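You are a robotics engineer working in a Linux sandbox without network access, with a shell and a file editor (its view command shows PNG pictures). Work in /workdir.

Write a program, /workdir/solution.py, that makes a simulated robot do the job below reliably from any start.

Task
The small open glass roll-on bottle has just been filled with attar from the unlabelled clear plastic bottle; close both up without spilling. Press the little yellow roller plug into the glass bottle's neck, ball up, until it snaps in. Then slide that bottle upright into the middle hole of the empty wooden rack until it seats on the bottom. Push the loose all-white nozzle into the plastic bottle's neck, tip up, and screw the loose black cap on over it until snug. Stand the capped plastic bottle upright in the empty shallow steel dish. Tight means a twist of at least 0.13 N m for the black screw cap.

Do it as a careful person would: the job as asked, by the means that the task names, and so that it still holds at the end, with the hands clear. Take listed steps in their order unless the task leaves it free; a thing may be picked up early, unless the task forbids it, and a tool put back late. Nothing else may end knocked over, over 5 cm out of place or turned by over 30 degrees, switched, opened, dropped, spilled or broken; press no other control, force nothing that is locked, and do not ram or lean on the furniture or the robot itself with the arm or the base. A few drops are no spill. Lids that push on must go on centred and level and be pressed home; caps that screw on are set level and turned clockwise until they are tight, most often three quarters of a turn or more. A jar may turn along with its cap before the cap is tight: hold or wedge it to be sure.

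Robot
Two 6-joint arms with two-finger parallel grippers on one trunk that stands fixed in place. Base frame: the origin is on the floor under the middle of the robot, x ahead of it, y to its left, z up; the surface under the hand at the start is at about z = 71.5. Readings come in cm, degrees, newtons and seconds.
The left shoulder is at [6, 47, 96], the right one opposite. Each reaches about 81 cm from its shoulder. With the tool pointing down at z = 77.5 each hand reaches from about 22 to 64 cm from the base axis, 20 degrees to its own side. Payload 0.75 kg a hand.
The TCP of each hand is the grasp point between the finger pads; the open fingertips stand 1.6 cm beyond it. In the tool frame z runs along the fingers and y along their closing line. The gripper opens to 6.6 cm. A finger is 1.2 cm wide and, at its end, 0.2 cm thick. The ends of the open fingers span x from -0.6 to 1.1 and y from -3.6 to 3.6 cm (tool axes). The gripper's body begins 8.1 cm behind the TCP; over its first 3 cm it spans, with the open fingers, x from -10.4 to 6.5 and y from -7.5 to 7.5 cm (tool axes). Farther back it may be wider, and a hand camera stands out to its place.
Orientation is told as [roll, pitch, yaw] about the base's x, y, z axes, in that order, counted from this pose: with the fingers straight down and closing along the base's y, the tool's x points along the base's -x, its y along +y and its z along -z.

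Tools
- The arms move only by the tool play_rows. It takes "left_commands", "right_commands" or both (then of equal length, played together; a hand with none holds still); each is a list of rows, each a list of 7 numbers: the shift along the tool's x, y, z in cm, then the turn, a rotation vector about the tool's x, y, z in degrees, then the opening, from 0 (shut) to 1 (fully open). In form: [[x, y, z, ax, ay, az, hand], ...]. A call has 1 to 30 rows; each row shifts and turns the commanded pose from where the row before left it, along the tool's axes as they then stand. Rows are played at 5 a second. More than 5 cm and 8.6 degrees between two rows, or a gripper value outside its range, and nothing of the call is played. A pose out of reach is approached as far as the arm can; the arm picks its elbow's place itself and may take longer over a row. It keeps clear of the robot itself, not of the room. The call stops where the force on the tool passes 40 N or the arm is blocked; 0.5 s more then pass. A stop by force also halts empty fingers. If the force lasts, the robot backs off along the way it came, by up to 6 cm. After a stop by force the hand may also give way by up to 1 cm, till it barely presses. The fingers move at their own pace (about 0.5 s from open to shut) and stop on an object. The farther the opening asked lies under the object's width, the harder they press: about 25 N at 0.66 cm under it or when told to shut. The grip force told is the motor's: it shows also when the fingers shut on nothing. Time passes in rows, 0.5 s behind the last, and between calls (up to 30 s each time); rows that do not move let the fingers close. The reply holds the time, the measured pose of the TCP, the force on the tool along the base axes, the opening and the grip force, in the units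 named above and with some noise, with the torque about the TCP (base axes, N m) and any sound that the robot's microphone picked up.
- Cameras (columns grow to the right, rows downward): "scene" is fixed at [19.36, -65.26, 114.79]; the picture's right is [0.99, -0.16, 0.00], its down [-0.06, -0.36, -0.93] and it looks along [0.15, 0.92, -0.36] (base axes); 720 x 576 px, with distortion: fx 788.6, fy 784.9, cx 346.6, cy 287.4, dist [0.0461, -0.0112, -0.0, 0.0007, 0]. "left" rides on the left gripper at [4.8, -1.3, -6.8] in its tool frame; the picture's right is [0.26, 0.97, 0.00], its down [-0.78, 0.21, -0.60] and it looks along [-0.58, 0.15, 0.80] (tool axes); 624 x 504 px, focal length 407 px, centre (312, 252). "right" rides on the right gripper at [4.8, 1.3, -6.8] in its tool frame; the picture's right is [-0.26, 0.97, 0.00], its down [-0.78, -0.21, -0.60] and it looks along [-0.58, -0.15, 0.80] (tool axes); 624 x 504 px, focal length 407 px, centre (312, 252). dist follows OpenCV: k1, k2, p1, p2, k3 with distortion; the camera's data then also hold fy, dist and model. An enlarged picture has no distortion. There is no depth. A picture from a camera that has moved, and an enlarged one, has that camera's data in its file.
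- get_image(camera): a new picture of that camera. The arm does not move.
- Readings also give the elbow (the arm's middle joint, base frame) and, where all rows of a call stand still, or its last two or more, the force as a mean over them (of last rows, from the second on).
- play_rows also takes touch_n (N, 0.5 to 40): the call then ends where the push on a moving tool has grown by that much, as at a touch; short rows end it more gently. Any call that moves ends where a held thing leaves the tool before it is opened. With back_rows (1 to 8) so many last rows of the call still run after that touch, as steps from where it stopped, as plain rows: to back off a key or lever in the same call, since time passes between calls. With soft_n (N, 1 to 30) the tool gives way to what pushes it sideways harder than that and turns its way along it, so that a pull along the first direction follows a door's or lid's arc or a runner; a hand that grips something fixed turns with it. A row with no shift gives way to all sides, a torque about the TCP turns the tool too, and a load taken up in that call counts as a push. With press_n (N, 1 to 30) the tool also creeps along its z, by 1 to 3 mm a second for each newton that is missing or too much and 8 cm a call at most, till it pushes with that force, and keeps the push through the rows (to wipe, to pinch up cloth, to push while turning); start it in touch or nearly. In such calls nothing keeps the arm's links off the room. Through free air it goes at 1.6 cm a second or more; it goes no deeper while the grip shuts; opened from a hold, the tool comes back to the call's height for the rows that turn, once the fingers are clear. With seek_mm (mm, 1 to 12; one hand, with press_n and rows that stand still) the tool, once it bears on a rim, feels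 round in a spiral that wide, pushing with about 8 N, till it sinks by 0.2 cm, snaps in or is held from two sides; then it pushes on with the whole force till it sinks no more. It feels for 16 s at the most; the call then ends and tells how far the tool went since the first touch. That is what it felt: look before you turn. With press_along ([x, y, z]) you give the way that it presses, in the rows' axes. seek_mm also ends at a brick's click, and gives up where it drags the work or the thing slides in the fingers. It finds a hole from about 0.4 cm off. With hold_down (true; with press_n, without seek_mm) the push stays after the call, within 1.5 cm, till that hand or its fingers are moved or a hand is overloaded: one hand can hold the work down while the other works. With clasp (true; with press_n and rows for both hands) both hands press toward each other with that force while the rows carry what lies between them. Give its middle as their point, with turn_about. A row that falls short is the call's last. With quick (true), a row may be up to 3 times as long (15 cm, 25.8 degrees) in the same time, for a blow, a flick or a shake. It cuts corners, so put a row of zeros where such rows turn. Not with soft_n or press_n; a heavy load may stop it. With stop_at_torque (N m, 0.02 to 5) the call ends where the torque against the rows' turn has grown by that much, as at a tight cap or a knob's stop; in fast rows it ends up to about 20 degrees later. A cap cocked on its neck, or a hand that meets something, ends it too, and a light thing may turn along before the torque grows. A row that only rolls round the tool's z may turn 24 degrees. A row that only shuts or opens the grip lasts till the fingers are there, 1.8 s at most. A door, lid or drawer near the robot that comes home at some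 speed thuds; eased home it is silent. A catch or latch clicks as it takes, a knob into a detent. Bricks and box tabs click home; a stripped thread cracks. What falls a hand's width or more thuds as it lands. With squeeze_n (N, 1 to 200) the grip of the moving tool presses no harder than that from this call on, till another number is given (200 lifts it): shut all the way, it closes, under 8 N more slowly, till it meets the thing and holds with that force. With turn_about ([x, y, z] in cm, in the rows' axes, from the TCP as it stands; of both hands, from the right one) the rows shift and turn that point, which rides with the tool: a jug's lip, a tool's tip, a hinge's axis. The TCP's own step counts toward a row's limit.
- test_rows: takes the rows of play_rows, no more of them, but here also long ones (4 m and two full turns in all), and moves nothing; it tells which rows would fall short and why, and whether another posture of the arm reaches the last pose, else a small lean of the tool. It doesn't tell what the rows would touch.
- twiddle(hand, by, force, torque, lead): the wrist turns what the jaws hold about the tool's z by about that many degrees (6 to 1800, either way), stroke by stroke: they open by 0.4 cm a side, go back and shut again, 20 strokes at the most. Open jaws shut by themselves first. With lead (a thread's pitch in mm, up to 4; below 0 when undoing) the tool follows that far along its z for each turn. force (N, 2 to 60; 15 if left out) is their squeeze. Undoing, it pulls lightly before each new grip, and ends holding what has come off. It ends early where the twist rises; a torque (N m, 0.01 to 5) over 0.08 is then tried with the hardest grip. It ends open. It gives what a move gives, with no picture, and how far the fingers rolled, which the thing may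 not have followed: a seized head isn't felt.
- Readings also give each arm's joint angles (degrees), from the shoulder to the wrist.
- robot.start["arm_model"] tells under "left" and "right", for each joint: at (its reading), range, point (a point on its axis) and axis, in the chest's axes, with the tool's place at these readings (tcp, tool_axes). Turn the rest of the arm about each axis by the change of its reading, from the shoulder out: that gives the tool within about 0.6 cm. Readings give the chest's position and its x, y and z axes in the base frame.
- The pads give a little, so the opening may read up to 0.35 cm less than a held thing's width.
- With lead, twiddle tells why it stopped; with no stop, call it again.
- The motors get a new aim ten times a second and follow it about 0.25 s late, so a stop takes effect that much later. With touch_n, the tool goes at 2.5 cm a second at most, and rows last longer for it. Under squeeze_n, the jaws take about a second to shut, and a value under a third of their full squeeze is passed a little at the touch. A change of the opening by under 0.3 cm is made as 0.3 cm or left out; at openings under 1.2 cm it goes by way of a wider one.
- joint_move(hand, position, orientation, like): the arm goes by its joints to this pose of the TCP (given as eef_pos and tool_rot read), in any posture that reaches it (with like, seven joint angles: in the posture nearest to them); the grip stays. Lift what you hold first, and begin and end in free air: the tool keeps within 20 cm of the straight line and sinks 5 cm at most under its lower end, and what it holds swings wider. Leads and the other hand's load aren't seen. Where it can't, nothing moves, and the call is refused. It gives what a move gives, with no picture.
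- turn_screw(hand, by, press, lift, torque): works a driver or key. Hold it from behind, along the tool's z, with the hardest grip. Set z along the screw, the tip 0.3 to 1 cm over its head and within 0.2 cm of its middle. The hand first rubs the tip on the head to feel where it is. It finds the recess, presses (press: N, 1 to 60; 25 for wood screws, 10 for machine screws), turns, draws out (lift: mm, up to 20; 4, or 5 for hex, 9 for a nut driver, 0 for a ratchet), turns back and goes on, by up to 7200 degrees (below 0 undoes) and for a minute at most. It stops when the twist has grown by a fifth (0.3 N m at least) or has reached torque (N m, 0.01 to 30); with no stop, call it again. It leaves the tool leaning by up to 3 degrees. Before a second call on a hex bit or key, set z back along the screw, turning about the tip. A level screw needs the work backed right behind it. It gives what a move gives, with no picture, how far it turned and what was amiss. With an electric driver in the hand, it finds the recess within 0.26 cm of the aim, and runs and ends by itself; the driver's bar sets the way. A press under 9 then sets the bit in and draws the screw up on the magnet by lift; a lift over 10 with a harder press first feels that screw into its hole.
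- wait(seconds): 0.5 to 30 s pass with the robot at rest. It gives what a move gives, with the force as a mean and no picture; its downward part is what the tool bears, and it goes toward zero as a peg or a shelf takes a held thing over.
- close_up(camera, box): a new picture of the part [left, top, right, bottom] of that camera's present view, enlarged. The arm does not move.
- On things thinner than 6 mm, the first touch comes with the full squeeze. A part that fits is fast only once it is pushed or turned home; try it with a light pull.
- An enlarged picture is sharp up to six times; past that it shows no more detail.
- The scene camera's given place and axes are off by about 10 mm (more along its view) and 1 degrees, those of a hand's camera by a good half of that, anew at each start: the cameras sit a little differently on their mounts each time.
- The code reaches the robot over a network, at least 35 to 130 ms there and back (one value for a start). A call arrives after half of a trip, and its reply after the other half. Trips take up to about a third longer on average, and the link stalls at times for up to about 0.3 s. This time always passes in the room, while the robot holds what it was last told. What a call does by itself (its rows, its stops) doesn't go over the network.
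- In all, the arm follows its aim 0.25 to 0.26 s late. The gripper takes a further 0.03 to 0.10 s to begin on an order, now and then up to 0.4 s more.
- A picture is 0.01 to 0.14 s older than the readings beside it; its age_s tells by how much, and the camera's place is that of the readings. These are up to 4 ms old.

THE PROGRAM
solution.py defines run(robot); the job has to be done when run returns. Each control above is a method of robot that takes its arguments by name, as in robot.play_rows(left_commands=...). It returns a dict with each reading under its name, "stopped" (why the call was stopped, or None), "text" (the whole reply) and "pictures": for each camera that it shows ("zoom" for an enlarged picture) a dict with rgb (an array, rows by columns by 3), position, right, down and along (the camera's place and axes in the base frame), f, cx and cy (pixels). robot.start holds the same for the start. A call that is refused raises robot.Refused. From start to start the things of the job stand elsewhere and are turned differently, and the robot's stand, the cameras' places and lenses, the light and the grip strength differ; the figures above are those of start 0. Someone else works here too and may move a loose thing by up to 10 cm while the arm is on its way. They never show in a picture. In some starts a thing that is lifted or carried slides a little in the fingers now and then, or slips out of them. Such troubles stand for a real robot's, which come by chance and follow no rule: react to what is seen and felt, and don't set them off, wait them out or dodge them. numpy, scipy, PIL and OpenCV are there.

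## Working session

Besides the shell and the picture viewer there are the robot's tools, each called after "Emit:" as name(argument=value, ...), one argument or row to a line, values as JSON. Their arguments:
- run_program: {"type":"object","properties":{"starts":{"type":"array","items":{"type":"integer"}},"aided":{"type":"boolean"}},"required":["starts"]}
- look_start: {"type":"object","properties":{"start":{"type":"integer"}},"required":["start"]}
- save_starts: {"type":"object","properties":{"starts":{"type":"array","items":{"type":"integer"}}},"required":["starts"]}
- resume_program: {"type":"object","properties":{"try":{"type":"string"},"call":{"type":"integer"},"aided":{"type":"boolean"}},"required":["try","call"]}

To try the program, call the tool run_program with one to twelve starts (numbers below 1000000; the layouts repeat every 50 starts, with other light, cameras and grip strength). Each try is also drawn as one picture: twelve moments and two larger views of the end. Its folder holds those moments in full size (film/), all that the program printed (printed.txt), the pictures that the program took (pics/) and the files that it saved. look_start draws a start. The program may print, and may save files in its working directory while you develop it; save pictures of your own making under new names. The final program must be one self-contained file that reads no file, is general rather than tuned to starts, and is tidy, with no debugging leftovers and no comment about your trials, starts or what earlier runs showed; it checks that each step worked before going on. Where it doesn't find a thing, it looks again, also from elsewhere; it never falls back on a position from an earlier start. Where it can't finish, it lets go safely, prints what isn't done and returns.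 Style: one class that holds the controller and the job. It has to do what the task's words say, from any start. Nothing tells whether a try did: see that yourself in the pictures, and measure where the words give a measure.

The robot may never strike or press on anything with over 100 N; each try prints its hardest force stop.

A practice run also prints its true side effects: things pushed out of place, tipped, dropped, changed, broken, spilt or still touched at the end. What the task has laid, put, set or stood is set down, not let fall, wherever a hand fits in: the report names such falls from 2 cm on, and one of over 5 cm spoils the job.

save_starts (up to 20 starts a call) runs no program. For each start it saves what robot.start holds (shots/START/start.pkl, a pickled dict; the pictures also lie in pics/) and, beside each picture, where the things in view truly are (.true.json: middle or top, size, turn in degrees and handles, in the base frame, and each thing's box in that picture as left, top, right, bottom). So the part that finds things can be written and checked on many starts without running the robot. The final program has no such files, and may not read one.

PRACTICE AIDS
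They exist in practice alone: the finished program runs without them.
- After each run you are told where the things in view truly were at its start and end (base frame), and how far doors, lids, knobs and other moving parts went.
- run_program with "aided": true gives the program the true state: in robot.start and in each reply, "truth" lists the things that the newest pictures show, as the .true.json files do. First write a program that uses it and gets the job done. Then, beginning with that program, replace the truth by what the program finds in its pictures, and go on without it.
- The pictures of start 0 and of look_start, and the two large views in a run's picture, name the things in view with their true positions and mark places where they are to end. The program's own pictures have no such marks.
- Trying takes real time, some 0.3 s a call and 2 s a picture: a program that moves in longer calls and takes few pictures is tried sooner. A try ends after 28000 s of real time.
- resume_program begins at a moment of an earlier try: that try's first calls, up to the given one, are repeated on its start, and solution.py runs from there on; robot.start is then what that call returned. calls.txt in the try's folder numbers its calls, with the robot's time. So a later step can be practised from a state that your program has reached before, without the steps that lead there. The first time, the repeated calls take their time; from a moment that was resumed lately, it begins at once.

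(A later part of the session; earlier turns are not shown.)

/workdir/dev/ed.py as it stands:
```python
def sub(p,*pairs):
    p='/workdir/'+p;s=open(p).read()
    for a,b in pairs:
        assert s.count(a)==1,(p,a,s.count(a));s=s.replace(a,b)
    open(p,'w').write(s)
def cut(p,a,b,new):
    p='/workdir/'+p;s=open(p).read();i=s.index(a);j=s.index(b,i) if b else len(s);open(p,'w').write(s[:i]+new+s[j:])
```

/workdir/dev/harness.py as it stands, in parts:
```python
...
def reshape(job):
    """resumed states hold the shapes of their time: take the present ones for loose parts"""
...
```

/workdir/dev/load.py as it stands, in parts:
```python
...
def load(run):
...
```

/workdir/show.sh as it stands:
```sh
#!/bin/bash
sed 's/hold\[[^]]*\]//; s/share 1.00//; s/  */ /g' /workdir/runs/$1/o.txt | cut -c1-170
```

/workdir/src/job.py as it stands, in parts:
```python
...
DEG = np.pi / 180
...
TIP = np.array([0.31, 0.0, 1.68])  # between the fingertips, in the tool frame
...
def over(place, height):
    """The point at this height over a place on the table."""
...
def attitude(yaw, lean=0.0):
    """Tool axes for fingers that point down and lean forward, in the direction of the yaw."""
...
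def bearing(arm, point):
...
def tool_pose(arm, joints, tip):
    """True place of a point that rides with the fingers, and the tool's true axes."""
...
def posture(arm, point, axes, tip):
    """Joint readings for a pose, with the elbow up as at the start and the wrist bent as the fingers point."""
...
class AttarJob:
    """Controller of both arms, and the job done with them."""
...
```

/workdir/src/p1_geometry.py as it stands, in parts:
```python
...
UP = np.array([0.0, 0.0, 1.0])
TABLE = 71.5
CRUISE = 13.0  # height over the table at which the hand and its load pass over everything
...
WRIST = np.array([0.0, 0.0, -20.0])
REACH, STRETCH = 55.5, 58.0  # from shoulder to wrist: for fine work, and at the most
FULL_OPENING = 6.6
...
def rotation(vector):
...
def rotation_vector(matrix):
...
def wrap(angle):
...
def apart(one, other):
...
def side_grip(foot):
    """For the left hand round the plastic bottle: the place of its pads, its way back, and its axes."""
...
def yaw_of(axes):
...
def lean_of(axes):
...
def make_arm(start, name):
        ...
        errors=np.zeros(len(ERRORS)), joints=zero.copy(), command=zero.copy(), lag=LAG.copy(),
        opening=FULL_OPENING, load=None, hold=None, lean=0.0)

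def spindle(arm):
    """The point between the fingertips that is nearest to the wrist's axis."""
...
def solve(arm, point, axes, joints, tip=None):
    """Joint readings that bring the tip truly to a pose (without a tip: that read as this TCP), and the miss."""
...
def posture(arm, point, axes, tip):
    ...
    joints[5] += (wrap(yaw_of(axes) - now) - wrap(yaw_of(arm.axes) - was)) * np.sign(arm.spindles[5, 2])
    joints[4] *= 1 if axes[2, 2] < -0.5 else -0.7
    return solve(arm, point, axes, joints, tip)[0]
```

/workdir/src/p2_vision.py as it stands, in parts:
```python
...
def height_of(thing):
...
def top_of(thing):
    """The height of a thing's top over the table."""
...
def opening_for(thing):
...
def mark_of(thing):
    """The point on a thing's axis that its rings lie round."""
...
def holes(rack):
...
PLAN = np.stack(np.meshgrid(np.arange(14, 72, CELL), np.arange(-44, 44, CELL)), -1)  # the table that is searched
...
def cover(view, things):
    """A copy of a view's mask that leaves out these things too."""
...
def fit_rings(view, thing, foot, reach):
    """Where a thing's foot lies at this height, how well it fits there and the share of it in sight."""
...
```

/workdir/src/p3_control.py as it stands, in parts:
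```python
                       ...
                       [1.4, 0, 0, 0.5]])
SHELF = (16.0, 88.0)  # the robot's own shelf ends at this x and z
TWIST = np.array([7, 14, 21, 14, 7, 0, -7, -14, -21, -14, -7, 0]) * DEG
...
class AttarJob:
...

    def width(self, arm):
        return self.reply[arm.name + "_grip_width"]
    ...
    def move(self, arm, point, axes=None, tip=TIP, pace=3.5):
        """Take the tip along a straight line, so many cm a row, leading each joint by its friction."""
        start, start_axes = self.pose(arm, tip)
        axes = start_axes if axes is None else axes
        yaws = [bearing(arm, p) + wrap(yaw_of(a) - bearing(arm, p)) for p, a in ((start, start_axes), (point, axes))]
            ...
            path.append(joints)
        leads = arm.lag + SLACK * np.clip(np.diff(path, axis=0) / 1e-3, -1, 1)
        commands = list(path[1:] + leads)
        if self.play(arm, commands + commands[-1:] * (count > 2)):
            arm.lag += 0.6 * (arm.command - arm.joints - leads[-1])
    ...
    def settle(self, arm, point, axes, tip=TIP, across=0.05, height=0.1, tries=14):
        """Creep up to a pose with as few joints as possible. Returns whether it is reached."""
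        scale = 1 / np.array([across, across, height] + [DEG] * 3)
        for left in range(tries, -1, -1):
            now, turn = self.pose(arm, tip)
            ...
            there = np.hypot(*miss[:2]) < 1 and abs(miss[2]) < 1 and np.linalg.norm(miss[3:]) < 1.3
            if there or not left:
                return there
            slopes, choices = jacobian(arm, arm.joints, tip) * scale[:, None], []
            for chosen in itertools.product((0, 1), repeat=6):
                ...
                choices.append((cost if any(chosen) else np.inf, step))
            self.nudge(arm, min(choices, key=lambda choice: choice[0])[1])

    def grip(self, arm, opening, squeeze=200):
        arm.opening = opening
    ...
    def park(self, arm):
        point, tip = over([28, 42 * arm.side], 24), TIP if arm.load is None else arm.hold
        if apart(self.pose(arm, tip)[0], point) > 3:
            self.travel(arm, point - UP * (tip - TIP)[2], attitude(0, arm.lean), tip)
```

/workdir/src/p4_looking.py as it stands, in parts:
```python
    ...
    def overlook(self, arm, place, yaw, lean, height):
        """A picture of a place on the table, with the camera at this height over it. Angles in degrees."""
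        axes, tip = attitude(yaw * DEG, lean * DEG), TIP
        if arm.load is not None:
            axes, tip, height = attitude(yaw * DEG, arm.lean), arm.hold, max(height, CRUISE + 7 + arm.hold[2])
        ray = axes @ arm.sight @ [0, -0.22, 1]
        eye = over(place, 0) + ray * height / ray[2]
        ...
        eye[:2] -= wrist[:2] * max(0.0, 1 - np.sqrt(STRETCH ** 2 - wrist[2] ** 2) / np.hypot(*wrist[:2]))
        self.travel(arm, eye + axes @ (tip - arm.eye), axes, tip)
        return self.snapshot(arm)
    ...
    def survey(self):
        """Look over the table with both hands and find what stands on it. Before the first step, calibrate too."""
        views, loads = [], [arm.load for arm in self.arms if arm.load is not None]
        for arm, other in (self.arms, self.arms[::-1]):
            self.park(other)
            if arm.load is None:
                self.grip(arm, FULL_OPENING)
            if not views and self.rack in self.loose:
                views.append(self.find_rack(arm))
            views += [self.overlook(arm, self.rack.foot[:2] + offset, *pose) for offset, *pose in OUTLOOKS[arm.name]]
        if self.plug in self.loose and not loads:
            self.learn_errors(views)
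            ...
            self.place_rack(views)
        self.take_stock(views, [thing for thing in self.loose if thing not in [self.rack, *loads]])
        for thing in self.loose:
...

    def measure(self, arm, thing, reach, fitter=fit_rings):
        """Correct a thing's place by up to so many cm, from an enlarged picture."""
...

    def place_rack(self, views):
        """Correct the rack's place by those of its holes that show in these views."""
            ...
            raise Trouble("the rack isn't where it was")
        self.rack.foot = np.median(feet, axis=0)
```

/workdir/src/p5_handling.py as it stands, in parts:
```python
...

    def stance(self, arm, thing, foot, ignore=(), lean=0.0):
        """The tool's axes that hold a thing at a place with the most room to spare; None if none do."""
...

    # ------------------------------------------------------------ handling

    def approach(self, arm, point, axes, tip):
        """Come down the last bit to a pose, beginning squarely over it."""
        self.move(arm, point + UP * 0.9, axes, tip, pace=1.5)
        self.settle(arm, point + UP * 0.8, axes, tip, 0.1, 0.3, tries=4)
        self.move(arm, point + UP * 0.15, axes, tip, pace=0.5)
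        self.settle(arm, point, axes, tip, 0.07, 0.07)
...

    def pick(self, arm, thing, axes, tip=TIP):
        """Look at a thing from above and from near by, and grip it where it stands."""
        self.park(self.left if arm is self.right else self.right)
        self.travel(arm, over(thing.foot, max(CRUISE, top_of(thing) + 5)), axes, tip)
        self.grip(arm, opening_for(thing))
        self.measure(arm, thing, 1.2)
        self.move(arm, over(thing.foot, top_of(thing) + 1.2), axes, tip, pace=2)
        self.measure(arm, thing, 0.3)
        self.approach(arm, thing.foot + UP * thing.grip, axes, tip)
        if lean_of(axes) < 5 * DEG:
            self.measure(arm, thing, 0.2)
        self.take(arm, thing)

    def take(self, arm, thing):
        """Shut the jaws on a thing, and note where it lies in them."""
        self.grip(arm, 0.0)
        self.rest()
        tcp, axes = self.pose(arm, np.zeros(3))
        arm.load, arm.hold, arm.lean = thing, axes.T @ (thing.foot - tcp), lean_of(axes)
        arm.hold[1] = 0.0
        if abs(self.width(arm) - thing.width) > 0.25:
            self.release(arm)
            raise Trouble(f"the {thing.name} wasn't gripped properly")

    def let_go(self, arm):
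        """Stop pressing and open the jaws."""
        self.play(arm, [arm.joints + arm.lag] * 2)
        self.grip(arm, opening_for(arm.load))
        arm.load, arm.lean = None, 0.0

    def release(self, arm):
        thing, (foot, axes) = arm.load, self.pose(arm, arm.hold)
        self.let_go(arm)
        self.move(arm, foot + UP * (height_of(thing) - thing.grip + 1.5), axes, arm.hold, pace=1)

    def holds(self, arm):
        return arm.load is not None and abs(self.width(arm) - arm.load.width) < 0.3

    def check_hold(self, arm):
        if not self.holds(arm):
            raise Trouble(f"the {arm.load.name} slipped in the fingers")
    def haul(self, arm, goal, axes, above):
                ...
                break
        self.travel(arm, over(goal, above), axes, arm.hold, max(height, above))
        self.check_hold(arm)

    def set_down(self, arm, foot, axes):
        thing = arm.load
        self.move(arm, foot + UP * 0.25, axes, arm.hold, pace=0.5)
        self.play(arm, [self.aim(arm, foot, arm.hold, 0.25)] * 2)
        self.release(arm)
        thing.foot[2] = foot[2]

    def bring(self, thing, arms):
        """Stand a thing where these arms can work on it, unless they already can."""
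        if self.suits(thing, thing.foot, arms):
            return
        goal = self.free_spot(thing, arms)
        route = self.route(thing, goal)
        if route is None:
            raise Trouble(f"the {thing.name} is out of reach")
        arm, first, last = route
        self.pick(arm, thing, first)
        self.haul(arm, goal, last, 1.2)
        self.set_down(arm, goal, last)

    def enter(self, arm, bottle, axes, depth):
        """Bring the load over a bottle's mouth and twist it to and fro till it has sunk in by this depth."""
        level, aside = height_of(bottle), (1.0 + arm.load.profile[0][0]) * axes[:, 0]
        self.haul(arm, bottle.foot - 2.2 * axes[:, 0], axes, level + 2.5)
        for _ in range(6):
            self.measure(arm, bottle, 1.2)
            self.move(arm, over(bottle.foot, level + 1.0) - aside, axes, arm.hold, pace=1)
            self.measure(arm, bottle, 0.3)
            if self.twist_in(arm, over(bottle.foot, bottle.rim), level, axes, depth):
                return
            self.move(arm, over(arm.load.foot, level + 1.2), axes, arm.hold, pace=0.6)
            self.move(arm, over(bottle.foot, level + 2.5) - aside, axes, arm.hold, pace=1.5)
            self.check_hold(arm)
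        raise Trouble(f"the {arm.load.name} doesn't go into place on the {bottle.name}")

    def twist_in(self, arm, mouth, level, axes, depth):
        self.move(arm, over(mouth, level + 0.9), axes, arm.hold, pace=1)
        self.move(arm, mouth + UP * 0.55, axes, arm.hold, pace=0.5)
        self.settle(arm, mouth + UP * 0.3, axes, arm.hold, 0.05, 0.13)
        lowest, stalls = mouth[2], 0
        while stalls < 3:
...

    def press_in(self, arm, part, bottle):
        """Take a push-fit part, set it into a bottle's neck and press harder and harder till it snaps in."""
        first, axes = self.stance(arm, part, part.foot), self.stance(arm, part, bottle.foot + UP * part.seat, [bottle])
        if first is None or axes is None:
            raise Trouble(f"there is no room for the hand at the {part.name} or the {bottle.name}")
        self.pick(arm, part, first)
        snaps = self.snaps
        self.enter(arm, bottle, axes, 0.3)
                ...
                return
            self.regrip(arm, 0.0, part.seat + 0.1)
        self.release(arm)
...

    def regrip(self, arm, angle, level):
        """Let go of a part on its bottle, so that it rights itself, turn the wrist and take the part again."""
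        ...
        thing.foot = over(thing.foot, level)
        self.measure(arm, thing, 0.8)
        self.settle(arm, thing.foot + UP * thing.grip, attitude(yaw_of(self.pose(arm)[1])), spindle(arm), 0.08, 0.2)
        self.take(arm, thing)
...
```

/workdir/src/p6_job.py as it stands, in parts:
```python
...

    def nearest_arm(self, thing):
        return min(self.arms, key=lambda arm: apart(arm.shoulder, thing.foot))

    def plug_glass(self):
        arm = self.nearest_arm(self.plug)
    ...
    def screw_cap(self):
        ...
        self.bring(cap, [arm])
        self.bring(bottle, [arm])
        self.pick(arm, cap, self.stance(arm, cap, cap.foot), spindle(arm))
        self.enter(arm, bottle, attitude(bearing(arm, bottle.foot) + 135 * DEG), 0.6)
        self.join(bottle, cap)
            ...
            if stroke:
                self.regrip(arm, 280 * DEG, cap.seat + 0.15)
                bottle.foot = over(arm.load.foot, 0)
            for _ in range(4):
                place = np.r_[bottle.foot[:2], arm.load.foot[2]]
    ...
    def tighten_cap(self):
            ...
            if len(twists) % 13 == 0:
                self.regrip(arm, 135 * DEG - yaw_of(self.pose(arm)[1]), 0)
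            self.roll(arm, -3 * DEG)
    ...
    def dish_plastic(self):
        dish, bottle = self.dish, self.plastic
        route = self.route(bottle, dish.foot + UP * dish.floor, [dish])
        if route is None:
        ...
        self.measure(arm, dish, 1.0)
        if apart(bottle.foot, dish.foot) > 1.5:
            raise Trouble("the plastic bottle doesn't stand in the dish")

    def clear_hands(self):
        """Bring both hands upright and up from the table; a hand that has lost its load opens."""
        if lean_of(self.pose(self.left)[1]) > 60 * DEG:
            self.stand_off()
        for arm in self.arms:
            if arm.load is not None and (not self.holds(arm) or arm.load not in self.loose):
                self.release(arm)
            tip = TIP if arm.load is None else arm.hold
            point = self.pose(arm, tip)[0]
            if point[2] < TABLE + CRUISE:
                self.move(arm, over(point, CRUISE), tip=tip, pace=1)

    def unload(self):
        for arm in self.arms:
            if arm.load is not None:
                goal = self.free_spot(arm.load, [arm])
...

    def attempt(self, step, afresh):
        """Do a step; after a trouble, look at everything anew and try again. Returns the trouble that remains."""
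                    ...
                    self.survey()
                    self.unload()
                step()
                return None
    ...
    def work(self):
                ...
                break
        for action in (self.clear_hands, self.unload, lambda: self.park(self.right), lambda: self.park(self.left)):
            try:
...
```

View /workdir/m1.png

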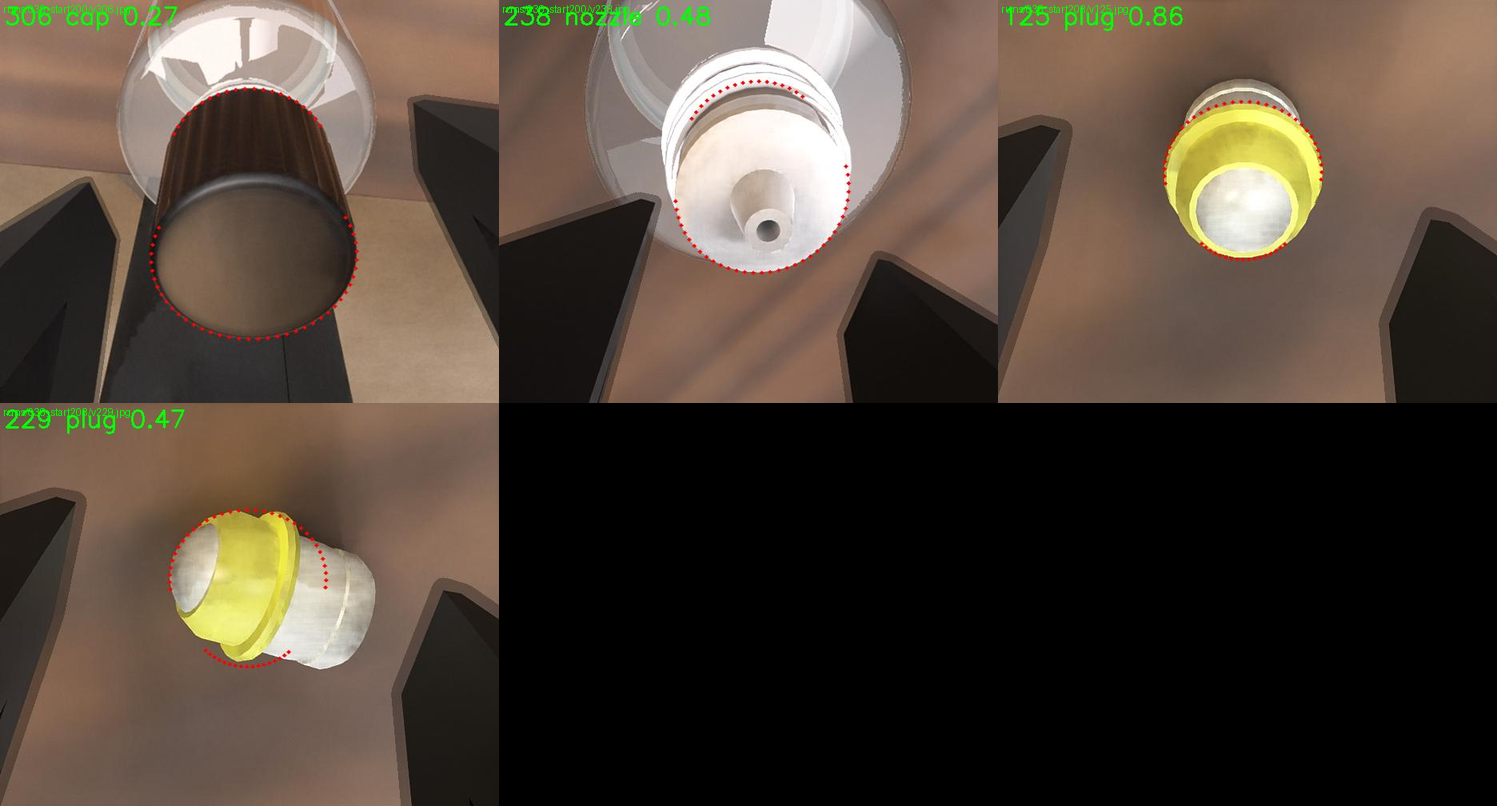

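```bash
cd /workdir && ./show.sh 038_start208 | sed -n '/rack_glass/,/^#266/p' | cut -c1-150 | grep -v "^#2[2-4].*meas"; echo; ./show.sh 038_start209 | sed -n '/plug_glass/,/TROUBLE/p' | grep -E "pick|haul|TEXT|settle|TROUBLE" | cut -c1-170 | tail -22;  echo; ./show.sh 038_start214 | sed -n '/dish_plastic/,$p' | cut -c1-190 | head -40
```

```text
#126 t151 rack_glass
#126 t151 pick left glass bottle yaw-53/lean30
#132 t157 measure glass bottle [35.01 8.8 71.5 ] moved [-0.12 0.12 0. ] fit 0.70 share 0.40 glas[35.4, 8.9, 74.8]/0
#135 t160 measure glass bottle [35.07 8.79 71.5 ] moved [ 0.06 -0.01 0. ] fit 0.78 glas[35.4, 8.9, 74.8]/0
#138 t163 /settle True [35.13 8.78 76.32] w3.74 F[0.3, -2.2, 3.7] Mz0.05
#140 t165 /settle True [35.07 8.77 75.51] w3.74 F[0.0, -0.4, 4.2] Mz0.06
#142 t167 /take [35.07 8.8 71.5 ] glas[35.4, 8.9, 74.8]/1 w1.72 F[-0.8, 0.4, 6.2] Mz-0.11
#142 t167 haul left [59.32 9.62 71.5 ] yaw-35/lean30 4.60
#147 t176 measure3d glass bottle [59.12 9.68 76.12] moved [ 0.09 0.05 -0.17] fit 0.87 glas[59.6, 9.8, 79.3]/1
#149 t177 TROUBLE rack_glass the rack isn't where it was place_rack:811 < rack_glass:1065
#149 t177 clear_hands
#150 t180 survey
#221 t289 stock dish [-0.39 -0.23] nozz [-0.28 -0.18] cap [-0.41 -0.15] plas [-0.69 -0.11]
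#221 t289 unload
#223 t297 set_down left [42. 32. 71.5] yaw-23/lean30
#225 t300 play set_down [42.31 32. 71.65] glas[42.6, 32.6, 74.9]/7 w1.67 F[-7.2, 3.4, 10.4] Mz-0.13
#226 t301 play let_go [42.32 31.99 71.66] glas[42.6, 32.6, 74.9]/7 w1.67 F[-2.2, 0.6, -4.0] Mz-0.03
#228 t303 TEXT None left hand out of reach, approached as far as the arm can: row 3 (row 3: the arm can't take that pose from this posture; short by 0
#228 t303 /release [42.78 32.54 78.35] w3.67 F[8.3, -6.1, -8.2] Mz-0.07
#228 t303 rack_glass
#228 t303 pick left glass bottle yaw-22/lean30
#239 t314 TEXT None left hand out of reach, approached as far as the arm can: row 1 (row 1: joint 4, 6 at its end (1 is at the shoulder); short by 2.1
#241 t315 TEXT None left hand out of reach, approached as far as the arm can: row 1 (row 1: joint 4, 6 at its end (1 is at the shoulder); short by 0.3
#242 t316 /settle False [42.55 31.6 76.58] w3.67 F[0.5, -1.5, 5.8] Mz0.07
#243 t317 TEXT None left hand out of reach, approached as far as the arm can: row 2 (row 2: joint 4, 6 at its end (1 is at the shoulder); short by 0.5
#245 t318 TEXT None left hand out of reach, approached as far as the arm can: row 1 (row 1: joint 4, 6 at its end (1 is at the shoulder); short by 0.5
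#251 t323 TEXT None left hand out of reach, approached as far as the arm can: row 1 (row 1: joint 4, 6 at its end (1 is at the shoulder); short by 0.9
#252 t324 TEXT None left hand out of reach, approached as far as the arm can: row 1 (row 1: joint 4, 6 at its end (1 is at the shoulder); short by 0.6
#257 t328 /settle False [42.3 32.01 75.49] w3.67 F[1.8, -0.1, -8.7] Mz0.06
#259 t330 /take [42.27 31.86 71.5 ] glas[42.6, 32.0, 74.8]/1 w1.74 F[1.7, -0.7, -2.4] Mz0.07
#259 t330 haul left [59.31 9.61 71.5 ] yaw-35/lean30 4.60
#261 t338 !!SLID glass -0.99 [ 66.33 -3.46 102.63] glas[65.2, -0.9, 104.3]/57 w1.73 F[-15.0, 12.3, 3.6] Mz0.07
#262 t339 TEXT None left hand out of reach, approached as far as the arm can: row 3 (row 3: the arm can't take that pose from this posture; short by 1
#262 t339 TROUBLE rack_glass the left hand was stopped on its way move:638 < travel:694 < haul:934 < rack_glass:1064
#262 t339 clear_hands
#263 t340 TEXT None heard: thud, thud
#263 t340 !!SLID glass -25.62 [70.39 3.19 97.79] glas[63.4, 9.4, 72.4]/90 w6.60 F[13.6, -17.5, -8.0] Mz-0.07
#264 t343 !!SLID glass -3.80 [ 70.74 10.22 101.59] glas[63.4, 9.4, 72.4]/90 w6.60 F[11.0, -8.3, -7.2] Mz0.04
#265 t348 !!SLID glass 9.06 [32.83 18.26 92.53] glas[63.4, 9.4, 72.4]/90 w6.60 F[6.7, -9.3, -9.7] Mz-0.00
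#266 t351 !!SLID glass 0.76 [26. 41.91 91.77] glas[63.4, 9.4, 72.4]/90 w6.60 F[3.2, -1.0, -8.9] Mz-0.00

#168 t206 TEXT None left hand out of reach, approached as far as the arm can: row 1 (row 1: the arm would meet the robot's body; short by 0.4 cm and 1.0 degrees)
#169 t206 TEXT None left hand out of reach, approached as far as the arm can: row 1 (row 1: the arm would meet the robot's body; short by 0.4 cm and 1.0 degrees)
#170 t207 TEXT None left hand out of reach, approached as far as the arm can: row 1 (row 1: the arm would meet the robot's body; short by 0.4 cm and 1.0 degrees)
#171 t208 TEXT None left hand out of reach, approached as far as the arm can: row 1 (row 1: the arm would meet the robot's body; short by 0.4 cm and 1.0 degrees)
#171 t208 /settle False [27.58 -1.59 76.86] w3.68 F[0.0, 1.0, 4.7] Mz0.03
#172 t209 TEXT None left hand out of reach, approached as far as the arm can: row 2 (row 2: the arm would meet the robot's body; short by 0.4 cm and 0.0 degrees)
#173 t210 TEXT None left hand out of reach, approached as far as the arm can: row 1 (row 1: the arm would meet the robot's body; short by 1.1 cm and 0.0 degrees)
#174 t210 TEXT None left hand out of reach, approached as far as the arm can: row 1 (row 1: the arm would meet the robot's body; short by 1.1 cm and 0.0 degrees)
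#175 t211 TEXT None left hand out of reach, approached as far as the arm can: row 1 (row 1: the arm would meet the robot's body; short by 1.1 cm and 1.0 degrees)
#176 t212 TEXT None left hand out of reach, approached as far as the arm can: row 1 (row 1: the arm would meet the robot's body; short by 1.1 cm and 0.0 degrees)
#177 t213 TEXT None left hand out of reach, approached as far as the arm can: row 1 (row 1: the arm would meet the robot's body; short by 1.0 cm and 1.0 degrees)
#178 t214 TEXT None left hand out of reach, approached as far as the arm can: row 1 (row 1: the arm would meet the robot's body; short by 1.0 cm and 1.0 degrees)
#179 t214 TEXT None left hand out of reach, approached as far as the arm can: row 1 (row 1: the arm would meet the robot's body; short by 1.0 cm and 1.0 degrees)
#180 t215 TEXT None left hand out of reach, approached as far as the arm can: row 1 (row 1: the arm would meet the robot's body; short by 1.0 cm and 1.0 degrees)
#181 t216 TEXT None left hand out of reach, approached as far as the arm can: row 1 (row 1: the arm would meet the robot's body; short by 0.9 cm and 1.0 degrees)
#182 t217 TEXT None left hand out of reach, approached as far as the arm can: row 1 (row 1: the arm would meet the robot's body; short by 0.9 cm and 1.0 degrees)
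#183 t217 TEXT None left hand out of reach, approached as far as the arm can: row 1 (row 1: the arm would meet the robot's body; short by 1.0 cm and 1.0 degrees)
#184 t218 TEXT None left hand out of reach, approached as far as the arm can: row 1 (row 1: the arm would meet the robot's body; short by 0.9 cm and 1.0 degrees)
#185 t219 TEXT None left hand out of reach, approached as far as the arm can: row 1 (row 1: the arm would meet the robot's body; short by 0.9 cm and 1.0 degrees)
#186 t220 TEXT None left hand out of reach, approached as far as the arm can: row 1 (row 1: the arm would meet the robot's body; short by 0.9 cm and 1.0 degrees)
#186 t220 /settle False [27.55 -1.64 76.67] w3.68 F[-0.4, 0.7, 3.6] Mz0.05
#186 t220 TROUBLE rack_glass the left hand doesn't get into position approach:881 < pick:891 < rack_glass:1063

#292 t367 dish_plastic
#292 t367 pick right plastic bottle yaw63/lean30
#298 t373 measure plastic bottle [28.25 -2.63 71.5 ] moved [-0.06 0.13 0. ] fit 0.75 share 0.53 plas[27.8, -2.6, 76.1]/0
#301 t376 measure plastic bottle [28.3 -2.64 71.5 ] moved [ 0.05 -0.01 0. ] fit 0.72 share 0.98 plas[27.8, -2.6, 76.1]/0
#304 t378 /settle True [28.24 -2.65 81.36] w4.40 F[-3.0, -3.7, 2.3] Mz0.07
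#306 t380 /settle True [28.28 -2.6 80.52] w4.40 F[-2.3, -2.3, 4.3] Mz0.06
#308 t382 /take [28.21 -2.59 71.5 ] plas[27.7, -2.5, 76.1]/0 w2.40 F[-0.7, 0.6, 6.1] Mz0.10
#308 t382 haul right [50. -1.07 71.5 ] yaw46/lean30 3.20
#313 t391 measure3d plastic bottle [49.86 -1.14 74.49] moved [-0.04 -0.02 -0.03] fit 0.82 share 0.93 plas[49.4, -1.2, 79.0]/0
#315 t393 measure dish [49.94 -1.03 71.5 ] moved [-0.06 0.04 0. ] fit 0.53 share 0.05 dish[49.5, -1.0, 72.4]/0
#315 t393 TROUBLE dish_plastic the dish isn't where it was measure:800 < measure:1231 < dish_plastic:1130
#315 t393 clear_hands
#316 t396 survey
#321 t409 !!SLID plastic 0.38 [12.01 1.81 86.7 ] plas[11.5, 1.8, 91.5]/1 w2.40 F[2.7, -19.8, -4.7] Mz0.02
#327 t417 !!SLID plastic -0.22 [ 23.48 -13.33 87.52] plas[23.0, -13.4, 92.1]/1 w2.40 F[4.5, 13.8, 0.3] Mz0.02
#379 t490 stock dish [ 0.54 -0.16]
#379 t490 unload
#381 t494 set_down right [ 28. -42. 71.5] yaw13/lean30
#382 t496 TEXT None right hand out of reach, approached as far as the arm can: row 2 (row 2: the arm can't take that pose from this posture; short by 0.4 cm and 1.0 degre
#383 t496 play set_down [ 28.26 -42.17 71.69] plas[27.7, -42.3, 76.1]/1 w2.40 F[-5.5, -6.5, 17.4] Mz0.07
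#384 t498 play let_go [ 28.41 -42.29 71.85] plas[27.9, -42.7, 76.2]/0 w2.40 F[6.1, 6.3, -16.6] Mz0.06
#385 t498 !!SLID plastic -0.33 [ 28.54 -42.37 71.98] plas[27.8, -42.7, 76.1]/0 w4.40 F[6.6, 3.1, -7.6] Mz0.11
#386 t500 /release [ 28.55 -42.24 84.07] w4.40 F[3.7, 2.4, -15.6] Mz-0.02
#386 t500 dish_plastic
#386 t500 pick right plastic bottle yaw12/lean30
#393 t509 measure plastic bottle [ 28.45 -42.65 71.5 ] moved [-0.08 -0.28 0. ] fit 0.77 share 0.55 plas[27.8, -42.7, 76.1]/0
#396 t511 measure plastic bottle [ 28.5 -42.63 71.5 ] moved [0.05 0.02 0. ] fit 0.72 share 0.92 plas[27.8, -42.7, 76.1]/0
#397 t512 TEXT None right hand out of reach, approached as far as the arm can: row 2 (row 2: the arm can't take that pose from this posture; short by 0.7 cm and 2.0 degre
#400 t515 /settle True [ 28.46 -42.68 81.37] w4.40 F[-4.7, -6.5, 4.4] Mz0.04
#401 t515 TEXT None right hand out of reach, approached as far as the arm can: row 1 (row 1: the arm can't take that pose from this posture; short by 1.1 cm and 4.0 degre
#404 t518 TEXT None right hand out of reach, approached as far as the arm can: row 1 (row 1: the arm can't take that pose from this posture; short by 0.6 cm and 2.0 degre
#410 t524 TEXT None right hand out of reach, approached as far as the arm can: row 1 (row 1: the arm can't take that pose from this posture; short by 0.7 cm and 2.0 degre
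#412 t526 TEXT None right hand out of reach, approached as far as the arm can: row 1 (row 1: the arm can't take that pose from this posture; short by 1.1 cm and 3.0 degre
#414 t527 TEXT None right hand out of reach, approached as far as the arm can: row 1 (row 1: the arm can't take that pose from this posture; short by 1.0 cm and 3.0 degre
#415 t528 /settle False [ 28.22 -43.91 80.58] w4.40 F[-2.0, -1.6, 0.3] Mz0.03
#415 t528 TROUBLE dish_plastic the right hand doesn't get into position approach:881 < pick:891 < dish_plastic:1128
#415 t528 clear_hands
#416 t530 survey
#418 t534 TEXT None right hand out of reach, approached as far as the arm can: row 14 (row 14: joint 6 at its end (1 is at the shoulder); short by 3.1 cm and 5.0 degrees)
#418 t534 TROUBLE survey the right hand was stopped on its way move:638 < travel:690 < overlook:728 < survey:751
```

```bash
cd /workdir && ./show.sh 038_start209 | grep -E "pick|haul" | head -6; python3 - <<'E'
import pickle,glob,collections
seen=collections.Counter()
for f in sorted(glob.glob('/workdir/runs/0*/log.pkl')):
    try: D=pickle.load(open(f,'rb'))
    except Exception as e: continue
    for e in D['log']:
        if e[0]=='test_rows' and e[2]:
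            k=e[2]['text'][:40]
            if not seen[k]: print(f[14:26],list(e[2].keys()),repr(e[2]['text'][:420]))
            seen[k]+=1
E
cd dev; cat > t17.py <<'E'
from load import *
D=pickle.load(open('/workdir/runs/038_start209/log.pkl','rb'));job=AttarJob(SimpleNamespace(start=D['start']));a=job.left
print(a.limits/DEG)
for h in (1,4,9,14,22):
  for lean in (0,10,20,30):
    print(h,lean,end=': ')
    for d in (22,30,36,42,48,54,60,64):
        p=over(a.shoulder[:2]+d*np.array([.7,-.714]),h);A=attitude(bearing(a,p),lean*DEG);q=posture(a,p,A,TIP);ok=np.linalg.norm(tool_pose(a,q,TIP)[0]-p)<.1
        print('%d:%s'%(d,'%d/%d'%(q[2]/DEG,q[4]/DEG) if ok else '-'),end='  ')
    print()
E
python3 t17.py
```

```text
#78 t98 pick right glass bottle yaw57/lean0
#95 t125 haul right [28. -2. 71.5] yaw34/lean0 1.20
#104 t135 pick left plug yaw-153/lean0
#124 t158 haul left [28.74 -4.01 71.5 ] yaw-66/lean0 9.10
#157 t195 pick left glass bottle yaw-66/lean30
#186 t220 TROUBLE rack_glass the left hand doesn't get into position approach:881 < pick:891 < rack_glass:1063
[[-175.  175.]
 [-104.   70.]
 [   2.  178.]
 [-175.  175.]
 [-105.  126.]
 [-175.  175.]]
1 0: 22:147/15  30:131/25  36:117/33  42:102/41  48:85/50  54:63/61  60:21/82  64:-  
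1 10: 22:155/0  30:139/10  36:126/18  42:112/25  48:96/34  54:78/43  60:53/56  64:13/76  
1 20: 22:162/-19  30:146/-6  36:133/1  42:120/9  48:106/17  54:89/26  60:69/37  64:51/46  
1 30: 22:167/-42  30:152/-25  36:140/-16  42:127/-7  48:114/0  54:98/9  60:81/19  64:66/27  
4 0: 22:147/23  30:131/31  36:117/37  42:102/45  48:85/53  54:63/64  60:22/85  64:-  
4 10: 22:155/8  30:139/16  36:126/23  42:112/30  48:96/37  54:78/47  60:53/59  64:15/78  
4 20: 22:162/-8  30:146/0  36:134/7  42:120/14  48:106/21  54:89/30  60:69/40  64:51/49  
4 30: 22:169/-29  30:153/-17  36:141/-9  42:128/-2  48:114/5  54:99/13  60:81/22  64:67/29  
9 0: 22:146/36  30:129/41  36:116/46  42:101/52  48:84/60  54:62/70  60:15/93  64:-  
9 10: 22:153/24  30:137/28  36:125/32  42:111/38  48:95/44  54:76/53  60:51/65  64:-  
9 20: 22:161/11  30:145/13  36:133/17  42:120/22  48:105/29  54:89/36  60:68/46  64:50/55  
9 30: 22:168/-4  30:153/-2  36:141/1  42:128/6  48:114/12  54:99/19  60:81/28  64:67/35  
14 0: 22:142/49  30:126/51  36:113/55  42:98/60  48:81/67  54:58/77  60:-  64:-  
14 10: 22:149/39  30:134/39  36:122/42  42:108/46  48:92/52  54:74/60  60:47/72  64:-  
14 20: 22:156/29  30:142/26  36:130/28  42:117/32  48:103/37  54:86/43  60:65/53  64:46/62  
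14 30: 22:164/17  30:150/12  36:138/13  42:126/16  48:112/21  54:97/27  60:79/35  64:64/41  
22 0: 22:133/68  30:118/67  36:105/69  42:91/73  48:73/80  54:47/91  60:-  64:-  
22 10: 22:139/60  30:126/57  36:114/57  42:101/60  48:85/65  54:65/73  60:31/88  64:-  
22 20: 22:145/51  30:133/45  36:122/45  42:110/46  48:96/50  54:79/56  60:56/65  64:31/77  
22 30: 22:152/42  30:141/33  36:131/31  42:119/32  48:106/35  54:91/40  60:72/47  64:56/54  Traceback (most recent call last):
  File "<stdin>", line 7, in <module>
KeyError: 0
```

```bash
cd /workdir/dev
python3 - <<'E'
from ed import sub, cut
sub('src/p1_geometry.py',
("opening=FULL_OPENING, load=None, hold=None, lean=0.0)","opening=FULL_OPENING, load=None, hold=None, origin=None)"),
('''    joints[4] *= 1 if axes[2, 2] < -0.5 else -0.7
    return solve(arm, point, axes, joints, tip)[0]
''','''    joints[4] *= 1 if axes[2, 2] < -0.5 else -0.7
    return solve(arm, point, axes, joints, tip)[0]


def at_ease(arm, joints, margin):
    """Whether the joints are this far from their ends, and the wrist twice as far from straight."""
    return np.abs(joints[:, None] - arm.limits).min() > margin and abs(joints[4]) > 2 * margin and all(
        (arm.limits[:, 0] < joints) & (joints < arm.limits[:, 1]))


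def line(arm, joints, point, axes, tip, pace, margin=4 * DEG):
    """Joint readings that take the tip straight to a pose, so many cm a step; None if the arm can't."""
    start, start_axes = tool_pose(arm, joints, tip)
    yaws = [bearing(arm, p) + wrap(yaw_of(a) - bearing(arm, p)) for p, a in ((start, start_axes), (point, axes))]
    first, last = (rotation(-UP * yaw) @ a for yaw, a in zip(yaws, (start_axes, axes)))
    lean = rotation_vector(last @ first.T)
    swing = np.hypot(np.linalg.norm(lean), yaws[1] - yaws[0])
    count, path = int(max(np.linalg.norm(point - start) / pace, swing / (7 * DEG))) + 1, [joints]
    for share in np.arange(1, count + 1) / count:
        turn = rotation(UP * np.interp(share, [0, 1], yaws)) @ rotation(lean * share) @ first
        joints, miss = solve(arm, start + (point - start) * share, turn, joints, tip)
        if miss > 0.5 or not at_ease(arm, joints, margin) and at_ease(arm, path[0], margin):
            return None
        path.append(joints)
    return np.array(path)
'''))
cut('src/p3_control.py','        start, start_axes = self.pose(arm, tip)\n','        leads = arm.lag','''        path = line(arm, arm.joints, point, self.pose(arm)[1] if axes is None else axes, tip, pace)
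        if path is None:
            raise Trouble(f"the {arm.name} hand can't reach {np.round(point).tolist()}")
''')
sub('src/p3_control.py',("commands[-1:] * (count > 2)","commands[-1:] * (len(commands) > 2)"),
("SHELF = (16.0, 88.0)  # the robot's own shelf ends at this x and z","SHELF = (17.8, 89.0)  # the arms keep off the robot's own shelf up to this x and z"),
('''        scale = 1 / np.array([across, across, height] + [DEG] * 3)
''','''        scale, relaxed = 1 / np.array([across, across, height] + [DEG] * 3), False
'''),
('''            if there or not left:
                return there
''','''            if there and relaxed:
                return True
            relaxed = there or not left
            if relaxed:  # A joint that is left at the edge of its friction would creep on.
                self.play(arm, [arm.joints + arm.lag])
                continue
'''),
('''            self.nudge(arm, min(choices, key=lambda choice: choice[0])[1])
''','''            self.nudge(arm, min(choices, key=lambda choice: choice[0])[1])
        return there
'''),
('''        point, tip = over([28, 42 * arm.side], 24), TIP if arm.load is None else arm.hold
        if apart(self.pose(arm, tip)[0], point) > 3:
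            self.travel(arm, point - UP * (tip - TIP)[2], attitude(0, arm.lean), tip)
''','''        point = over([28, 42 * arm.side], 24)
        if apart(self.pose(arm)[0], point) > 3:
            self.travel(arm, point, attitude(0))
'''))
sub('src/p4_looking.py',
('''        axes, tip = attitude(yaw * DEG, lean * DEG), TIP
        if arm.load is not None:
            axes, tip, height = attitude(yaw * DEG, arm.lean), arm.hold, max(height, CRUISE + 7 + arm.hold[2])
''','''        axes = attitude(yaw * DEG, lean * DEG)
'''),("eye + axes @ (tip - arm.eye), axes, tip)","eye + axes @ (TIP - arm.eye), axes)"),
("        views, loads = [], [arm.load for arm in self.arms if arm.load is not None]\n","        views = []\n"),
('''            if arm.load is None:
                self.grip(arm, FULL_OPENING)
''','''            self.grip(arm, FULL_OPENING)
'''),("if self.plug in self.loose and not loads:","if self.plug in self.loose:"),
("if thing not in [self.rack, *loads]]","if thing is not self.rack]"))
cut('src/p4_looking.py','    def measure(','    def place_rack','''    def spot(self, arm, thing, reach):
        """Correct a thing's place by up to so many cm, from an enlarged picture. Returns whether it shows there."""
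        view = self.snapshot(arm, thing.foot + mark_of(thing), 2 * (thing.rings[0][0] + reach) + 1.5)
        view.clear = cover(view, [other for other in self.things if top_of(other) > top_of(thing) + 1
                                  and apart(view.eye, other.foot) < apart(view.eye, thing.foot) + 2.5])
        foot, fit, share = fit_rings(view, thing, thing.foot, reach)
        if fit < 0.3 or share < 0.2:
            return False
        thing.foot = foot
        return True

    def measure(self, arm, thing, reach):
        if not self.spot(arm, thing, reach):
            raise Trouble(f"the {thing.name} isn't where it was")

    def inspect(self, arm, stand):
        """Look from above whether the rack or the dish still stands where it stood."""
        self.park(self.other(arm))
        self.grip(arm, FULL_OPENING)
        view = self.overlook(arm, stand.foot, bearing(arm, stand.foot) / DEG, 0, 26)
        if stand is self.rack:
            self.place_rack([view], 0.2)
        else:
            self.measure(arm, stand, 1.2)

''')
sub('src/p4_looking.py',("def place_rack(self, views):","def place_rack(self, views, tolerance=0.0):"),
("        self.rack.foot = np.median(feet, axis=0)\n","""        if apart(np.median(feet, axis=0), self.rack.foot) > tolerance:
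            self.rack.foot = np.median(feet, axis=0)
"""))
sub('src/p3_control.py',("    def width(self, arm):","    def other(self, arm):\n        return self.left if arm is self.right else self.right\n\n    def width(self, arm):"))
cut('src/p5_handling.py','    def stance(','    # ------------------------------------------------------------ handling','''    def stance(self, arm, thing, foot, ignore=(), lean=0.0, sway=0.0):
        """The tool's axes that hold a thing at a place with most room to spare, and to sway in; None if none do."""
        point, choices = foot + UP * thing.grip, []
        for turn in np.arange(-135, 136, 15) * DEG:
            axes = attitude(bearing(arm, point) + turn, lean)
            if np.linalg.norm(point + axes @ (WRIST - TIP) - arm.shoulder) < REACH:
                room = min(self.hand_room(point, rotation(UP * angle) @ axes, opening_for(thing), [thing, *ignore])
                           for angle in {-sway, 0.0, sway})
                choices += [(0.3 * abs(turn) - min(room, 2.0), axes)] * int(room > 0.3)
        for _, axes in sorted(choices, key=lambda choice: choice[0]):
            if at_ease(arm, posture(arm, point, axes, TIP), 11 * DEG):
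                return axes
        return None

    def route(self, thing, start, goal, ignore=()):
        """The arm, and its axes at both ends, that can take a thing from place to place with the least lean."""
        for lean in np.array([0, 10, 15, 20, 25, 30, 35]) * DEG:
            for arm in sorted(self.arms, key=lambda arm: apart(arm.shoulder, goal)):
                last = self.stance(arm, thing, goal, ignore, lean)
                first = None if last is None else self.stance(arm, thing, start, ignore, lean)
                if first is not None and line(arm, posture(arm, start + UP * thing.grip, first, TIP),
                                              goal + UP * thing.grip, last, TIP, 5, 9 * DEG) is not None:
                    return arm, first, last
        return None

    def takes(self, arm, bottle, foot, part):
        """The tool's axes that put a part on a bottle which stands at this place; None if none do."""
        return self.stance(arm, part, foot + UP * part.seat, [bottle], sway=TWIST.max())

    def can_steady(self, bottle, foot):
        """Whether the left hand can hold a bottle at this place from the side, with the right one over it."""
        body, back, axes = side_grip(foot)
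        return apart(self.right.shoulder, foot) < REACH - 0.6 and apart(self.left.shoulder, foot) < REACH + 5 and all(
            self.hand_room(body + back * way, axes, FULL_OPENING, [bottle, self.nozzle, self.cap]) > 0.3
            for way in (-1, 3, 7))

    def free_places(self, thing):
        """Places with room round them and well within reach, the best first."""
        places = [over(place, 0) for place in PLAN[::5, ::5].reshape(-1, 2)
                  if max(SHELF[0] + 9, self.edge + 3.5) < place[0] < self.edge + 22 and abs(place[1]) < 25]
        rooms = [self.clearance(np.r_[place, thing.profile[0][0]][None], [thing]) for place in places]
        costs = [apart(place, thing.foot) - 3 * min(room, 4) for place, room in zip(places, rooms)]
        return [places[i] for i in np.argsort(costs) if rooms[i] > 1.5]

''')
cut('src/p5_handling.py','    def pick(','    def holds(','''    def pick(self, arm, thing, axes, tip=TIP):
        """Look at a thing from above and from near by, and grip it where it stands."""
        self.park(self.other(arm))
        self.travel(arm, over(thing.foot, max(CRUISE, top_of(thing) + 5)), axes, tip)
        self.grip(arm, opening_for(thing))
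        self.measure(arm, thing, 1.2)
        self.move(arm, over(thing.foot, top_of(thing) + 1.2), axes, tip, pace=2)
        self.measure(arm, thing, 0.3)
        self.approach(arm, thing.foot + UP * thing.grip, axes, tip)
        if lean_of(axes) < 5 * DEG:
            self.spot(arm, thing, 0.2)
            self.settle(arm, thing.foot + UP * thing.grip, axes, tip, 0.13, 0.12)
        arm.origin = thing.foot, axes
        self.take(arm, thing)

    def take(self, arm, thing):
        """Shut the jaws on a thing, and note where it lies in them."""
        if thing is self.nozzle:  # The fingertips rest on its flange, or it would swing between them.
            self.grip(arm, 1.3)
            self.play(arm, [self.aim(arm, thing.foot + UP * thing.rim, TIP, 0.2)] * 3)
        self.grip(arm, 0.0)
        self.rest()
        tcp, axes = self.pose(arm, np.zeros(3))
        arm.load, arm.hold = thing, axes.T @ (thing.foot - tcp)
        arm.hold[1] = 0.0
        if not self.holds(arm):
            self.release(arm)
            raise Trouble(f"the {thing.name} wasn't gripped properly")

    def let_go(self, arm):
        """Stop pressing and open the jaws."""
        self.play(arm, [arm.joints + arm.lag] * 2)
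        self.grip(arm, opening_for(arm.load))
        arm.load = None

    def release(self, arm):
        thing, (foot, axes) = arm.load, self.pose(arm, arm.hold)
        self.let_go(arm)
        self.move(arm, foot + UP * (height_of(thing) - thing.grip + 1.5), axes, arm.hold, pace=1)

''')
cut('src/p5_handling.py','    def set_down(','    def enter(','''    def set_down(self, arm, foot, axes):
        """Lower the load till it stands, and let go; not if it meets something higher up."""
        thing = arm.load
        self.move(arm, foot + UP * 0.25, axes, arm.hold, pace=0.5)
        for _ in range(3):
            self.play(arm, [self.aim(arm, foot, arm.hold, 0.25)] * 2)
            if thing.foot[2] < foot[2] + 0.15:
                break
        if thing.foot[2] > foot[2] + 0.6:
            raise Trouble(f"the {thing.name} doesn't come down")
        self.release(arm)
        thing.foot[2] = foot[2]

    def bring(self, thing, suits):
        """Unless its own place suits, stand a thing at one that does, and that still would a little aside."""
        if suits(thing.foot):
            return
        for goal in self.free_places(thing):
            if all(suits(goal + [x, y, 0]) for x, y in ((0, 0), (0.5, 0.5), (0.5, -0.5), (-0.7, 0))):
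                route = self.route(thing, thing.foot, goal)
                if route is not None:
                    arm, first, last = route
                    self.pick(arm, thing, first)
                    self.haul(arm, goal, last, 1.2)
                    self.set_down(arm, goal, last)
                    return
        raise Trouble(f"the {thing.name} can't be brought to a place that suits")

    def fetch(self, thing, stand):
        """Take a bottle to just over the rack or the dish. Returns the arm and its axes."""
        goal = stand.foot + UP * stand.floor
        self.bring(thing, lambda foot: self.route(thing, foot, goal, [stand]) is not None)
        route = self.route(thing, thing.foot, goal, [stand])
        if route is None:
            raise Trouble(f"the {stand.name} is out of reach")
        arm, first, last = route
        self.inspect(arm, stand)
        self.pick(arm, thing, first)
        self.haul(arm, stand.foot, last, height_of(stand) + 1.2)
        return arm, last

''')
cut('src/p5_handling.py','    def press_in(','        snaps = self.snaps','''    def press_in(self, arm, part, bottle):
        """Take a push-fit part, set it into a bottle's neck and press harder and harder till it snaps in."""
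        first, axes = self.stance(arm, part, part.foot), self.takes(arm, bottle, bottle.foot, part)
        if first is None or axes is None:
            raise Trouble(f"there is no room for the hand at the {part.name} or the {bottle.name}")
        self.pick(arm, part, first)
''')
sub('src/p5_handling.py',("self.regrip(arm, 0.0, part.seat + 0.1)","self.regrip(arm, bottle, 0.0, part.seat + 0.1)"),
("def regrip(self, arm, angle, level):","def regrip(self, arm, bottle, angle, level):"),
("        self.measure(arm, thing, 0.8)\n","        self.spot(arm, thing, 0.8)\n        bottle.foot = over(thing.foot, 0)\n"))
cut('src/p6_job.py','    def plug_glass(','        self.enter(arm, bottle, attitude(bearing','''    def within_reach(self, part):
        """The arm that is nearest to a small part, once it can take that part upright."""
        arm = min(self.arms, key=lambda arm: apart(arm.shoulder, part.foot))
        self.bring(part, lambda foot: self.stance(arm, part, foot) is not None)
        return arm

    def plug_glass(self):
        arm = self.within_reach(self.plug)
        self.bring(self.glass, lambda foot: self.takes(arm, self.glass, foot, self.plug) is not None)
        self.press_in(arm, self.plug, self.glass)

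    def rack_glass(self):
        rack, glass = self.rack, self.glass
        arm, axes = self.fetch(glass, rack)
        mouth = holes(rack)[2]
        self.approach(arm, mouth + UP * 0.2, axes, arm.hold)
        for depth in (0.5, 1.1, 1.7):
            self.settle(arm, mouth - UP * depth, axes, arm.hold, 0.1, 0.2, tries=4)
            if glass.foot[2] > mouth[2] - depth + 0.45:
                raise Trouble("the glass bottle doesn't go into the rack")
        self.set_down(arm, rack.foot + UP * rack.floor, axes)
        self.measure(arm, glass, 0.6)
        self.inspect(arm, rack)
        if apart(glass.foot, rack.foot) > 0.8:
            raise Trouble("the glass bottle isn't seated in the rack")
        self.loose = [thing for thing in self.loose if thing not in (glass, rack)]

    def fit_nozzle(self):
        arm, bottle = self.within_reach(self.nozzle), self.plastic
        self.bring(bottle, lambda foot: self.can_steady(bottle, foot)
                   and self.takes(arm, bottle, foot, self.nozzle) is not None)
        self.press_in(arm, self.nozzle, bottle)

    def screw_cap(self):
        """Set the cap on and run it down with one hand, pressing so that the table holds the bottle."""
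        cap, bottle = self.cap, self.plastic
        if cap not in self.loose:
            return
        arm = self.within_reach(cap)
        self.bring(bottle, lambda foot: self.can_steady(bottle, foot) and apart(arm.shoulder, foot) < REACH)
        self.pick(arm, cap, self.stance(arm, cap, cap.foot), spindle(arm))
''')
sub('src/p6_job.py',('''    def nearest_arm(self, thing):
        return min(self.arms, key=lambda arm: apart(arm.shoulder, thing.foot))

''',''),
('''                self.regrip(arm, 280 * DEG, cap.seat + 0.15)
                bottle.foot = over(arm.load.foot, 0)
''','''                self.regrip(arm, bottle, 280 * DEG, cap.seat + 0.15)
'''),("        self.bring(bottle, [arm])\n","        self.bring(bottle, lambda foot: self.can_steady(bottle, foot))\n"),
("self.regrip(arm, 135 * DEG","self.regrip(arm, bottle, 135 * DEG"))
cut('src/p6_job.py',"        route = self.route(bottle, dish.foot","        if apart(bottle.foot, dish.foot)",'''        arm, axes = self.fetch(bottle, dish)
        self.set_down(arm, dish.foot + UP * dish.floor, axes)
        self.measure(arm, bottle, 0.8)
        self.inspect(arm, dish)
''')
cut('src/p6_job.py',"    def clear_hands(","    def attempt(",'''    def clear_hands(self):
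        """Put back what a hand still carries, and bring both hands upright and up from the table."""
        if lean_of(self.pose(self.left)[1]) > 60 * DEG:
            self.stand_off()
        for arm in self.arms:
            if arm.load in self.loose and self.width(arm) > 0.2:
                self.haul(arm, *arm.origin, 1.2)
                self.set_down(arm, *arm.origin)
            elif arm.load is not None:
                self.release(arm)
            point = self.pose(arm)[0]
            if point[2] < TABLE + CRUISE:
                self.move(arm, over(point, CRUISE), pace=1)

''')
sub('src/p6_job.py',("                    self.unload()\n",""),("(self.clear_hands, self.unload, lambda","(self.clear_hands, lambda"))
sub('src/p5_handling.py',("""arm.hold, max(height, above))
        self.check_hold(arm)
""","""arm.hold, max(height, above))
"""),("""                    self.haul(arm, goal, last, 1.2)
""","""                    self.haul(arm, goal, last, 1.2)
"""),("""height_of(stand) + 1.2)
""","""height_of(stand) + 1.2)
        self.check_hold(arm)
"""),("""        for _ in range(6):
            self.measure(arm, bottle, 1.2)""","""        for _ in range(6):
            self.check_hold(arm)
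            self.measure(arm, bottle, 1.2)"""),("""pace=1.5)
            self.check_hold(arm)
""","""pace=1.5)
"""))
E
cd ..; ./build.sh; python3 -c "
import json;L=json.load(open('layouts.json'));print(type(L), list(L.items())[0] if isinstance(L,dict) else L[0])"
```

```text
<class 'dict'> ('0', {'plug': [43.0, 11.0], 'glass': [44.4, 16.1], 'rack': [53.0, 11.0], 'nozzle': [38.0, 15.0], 'plastic': [30.7, 6.2], 'cap': [38.0, -11.0], 'dish': [49.5, -6.0]})
```

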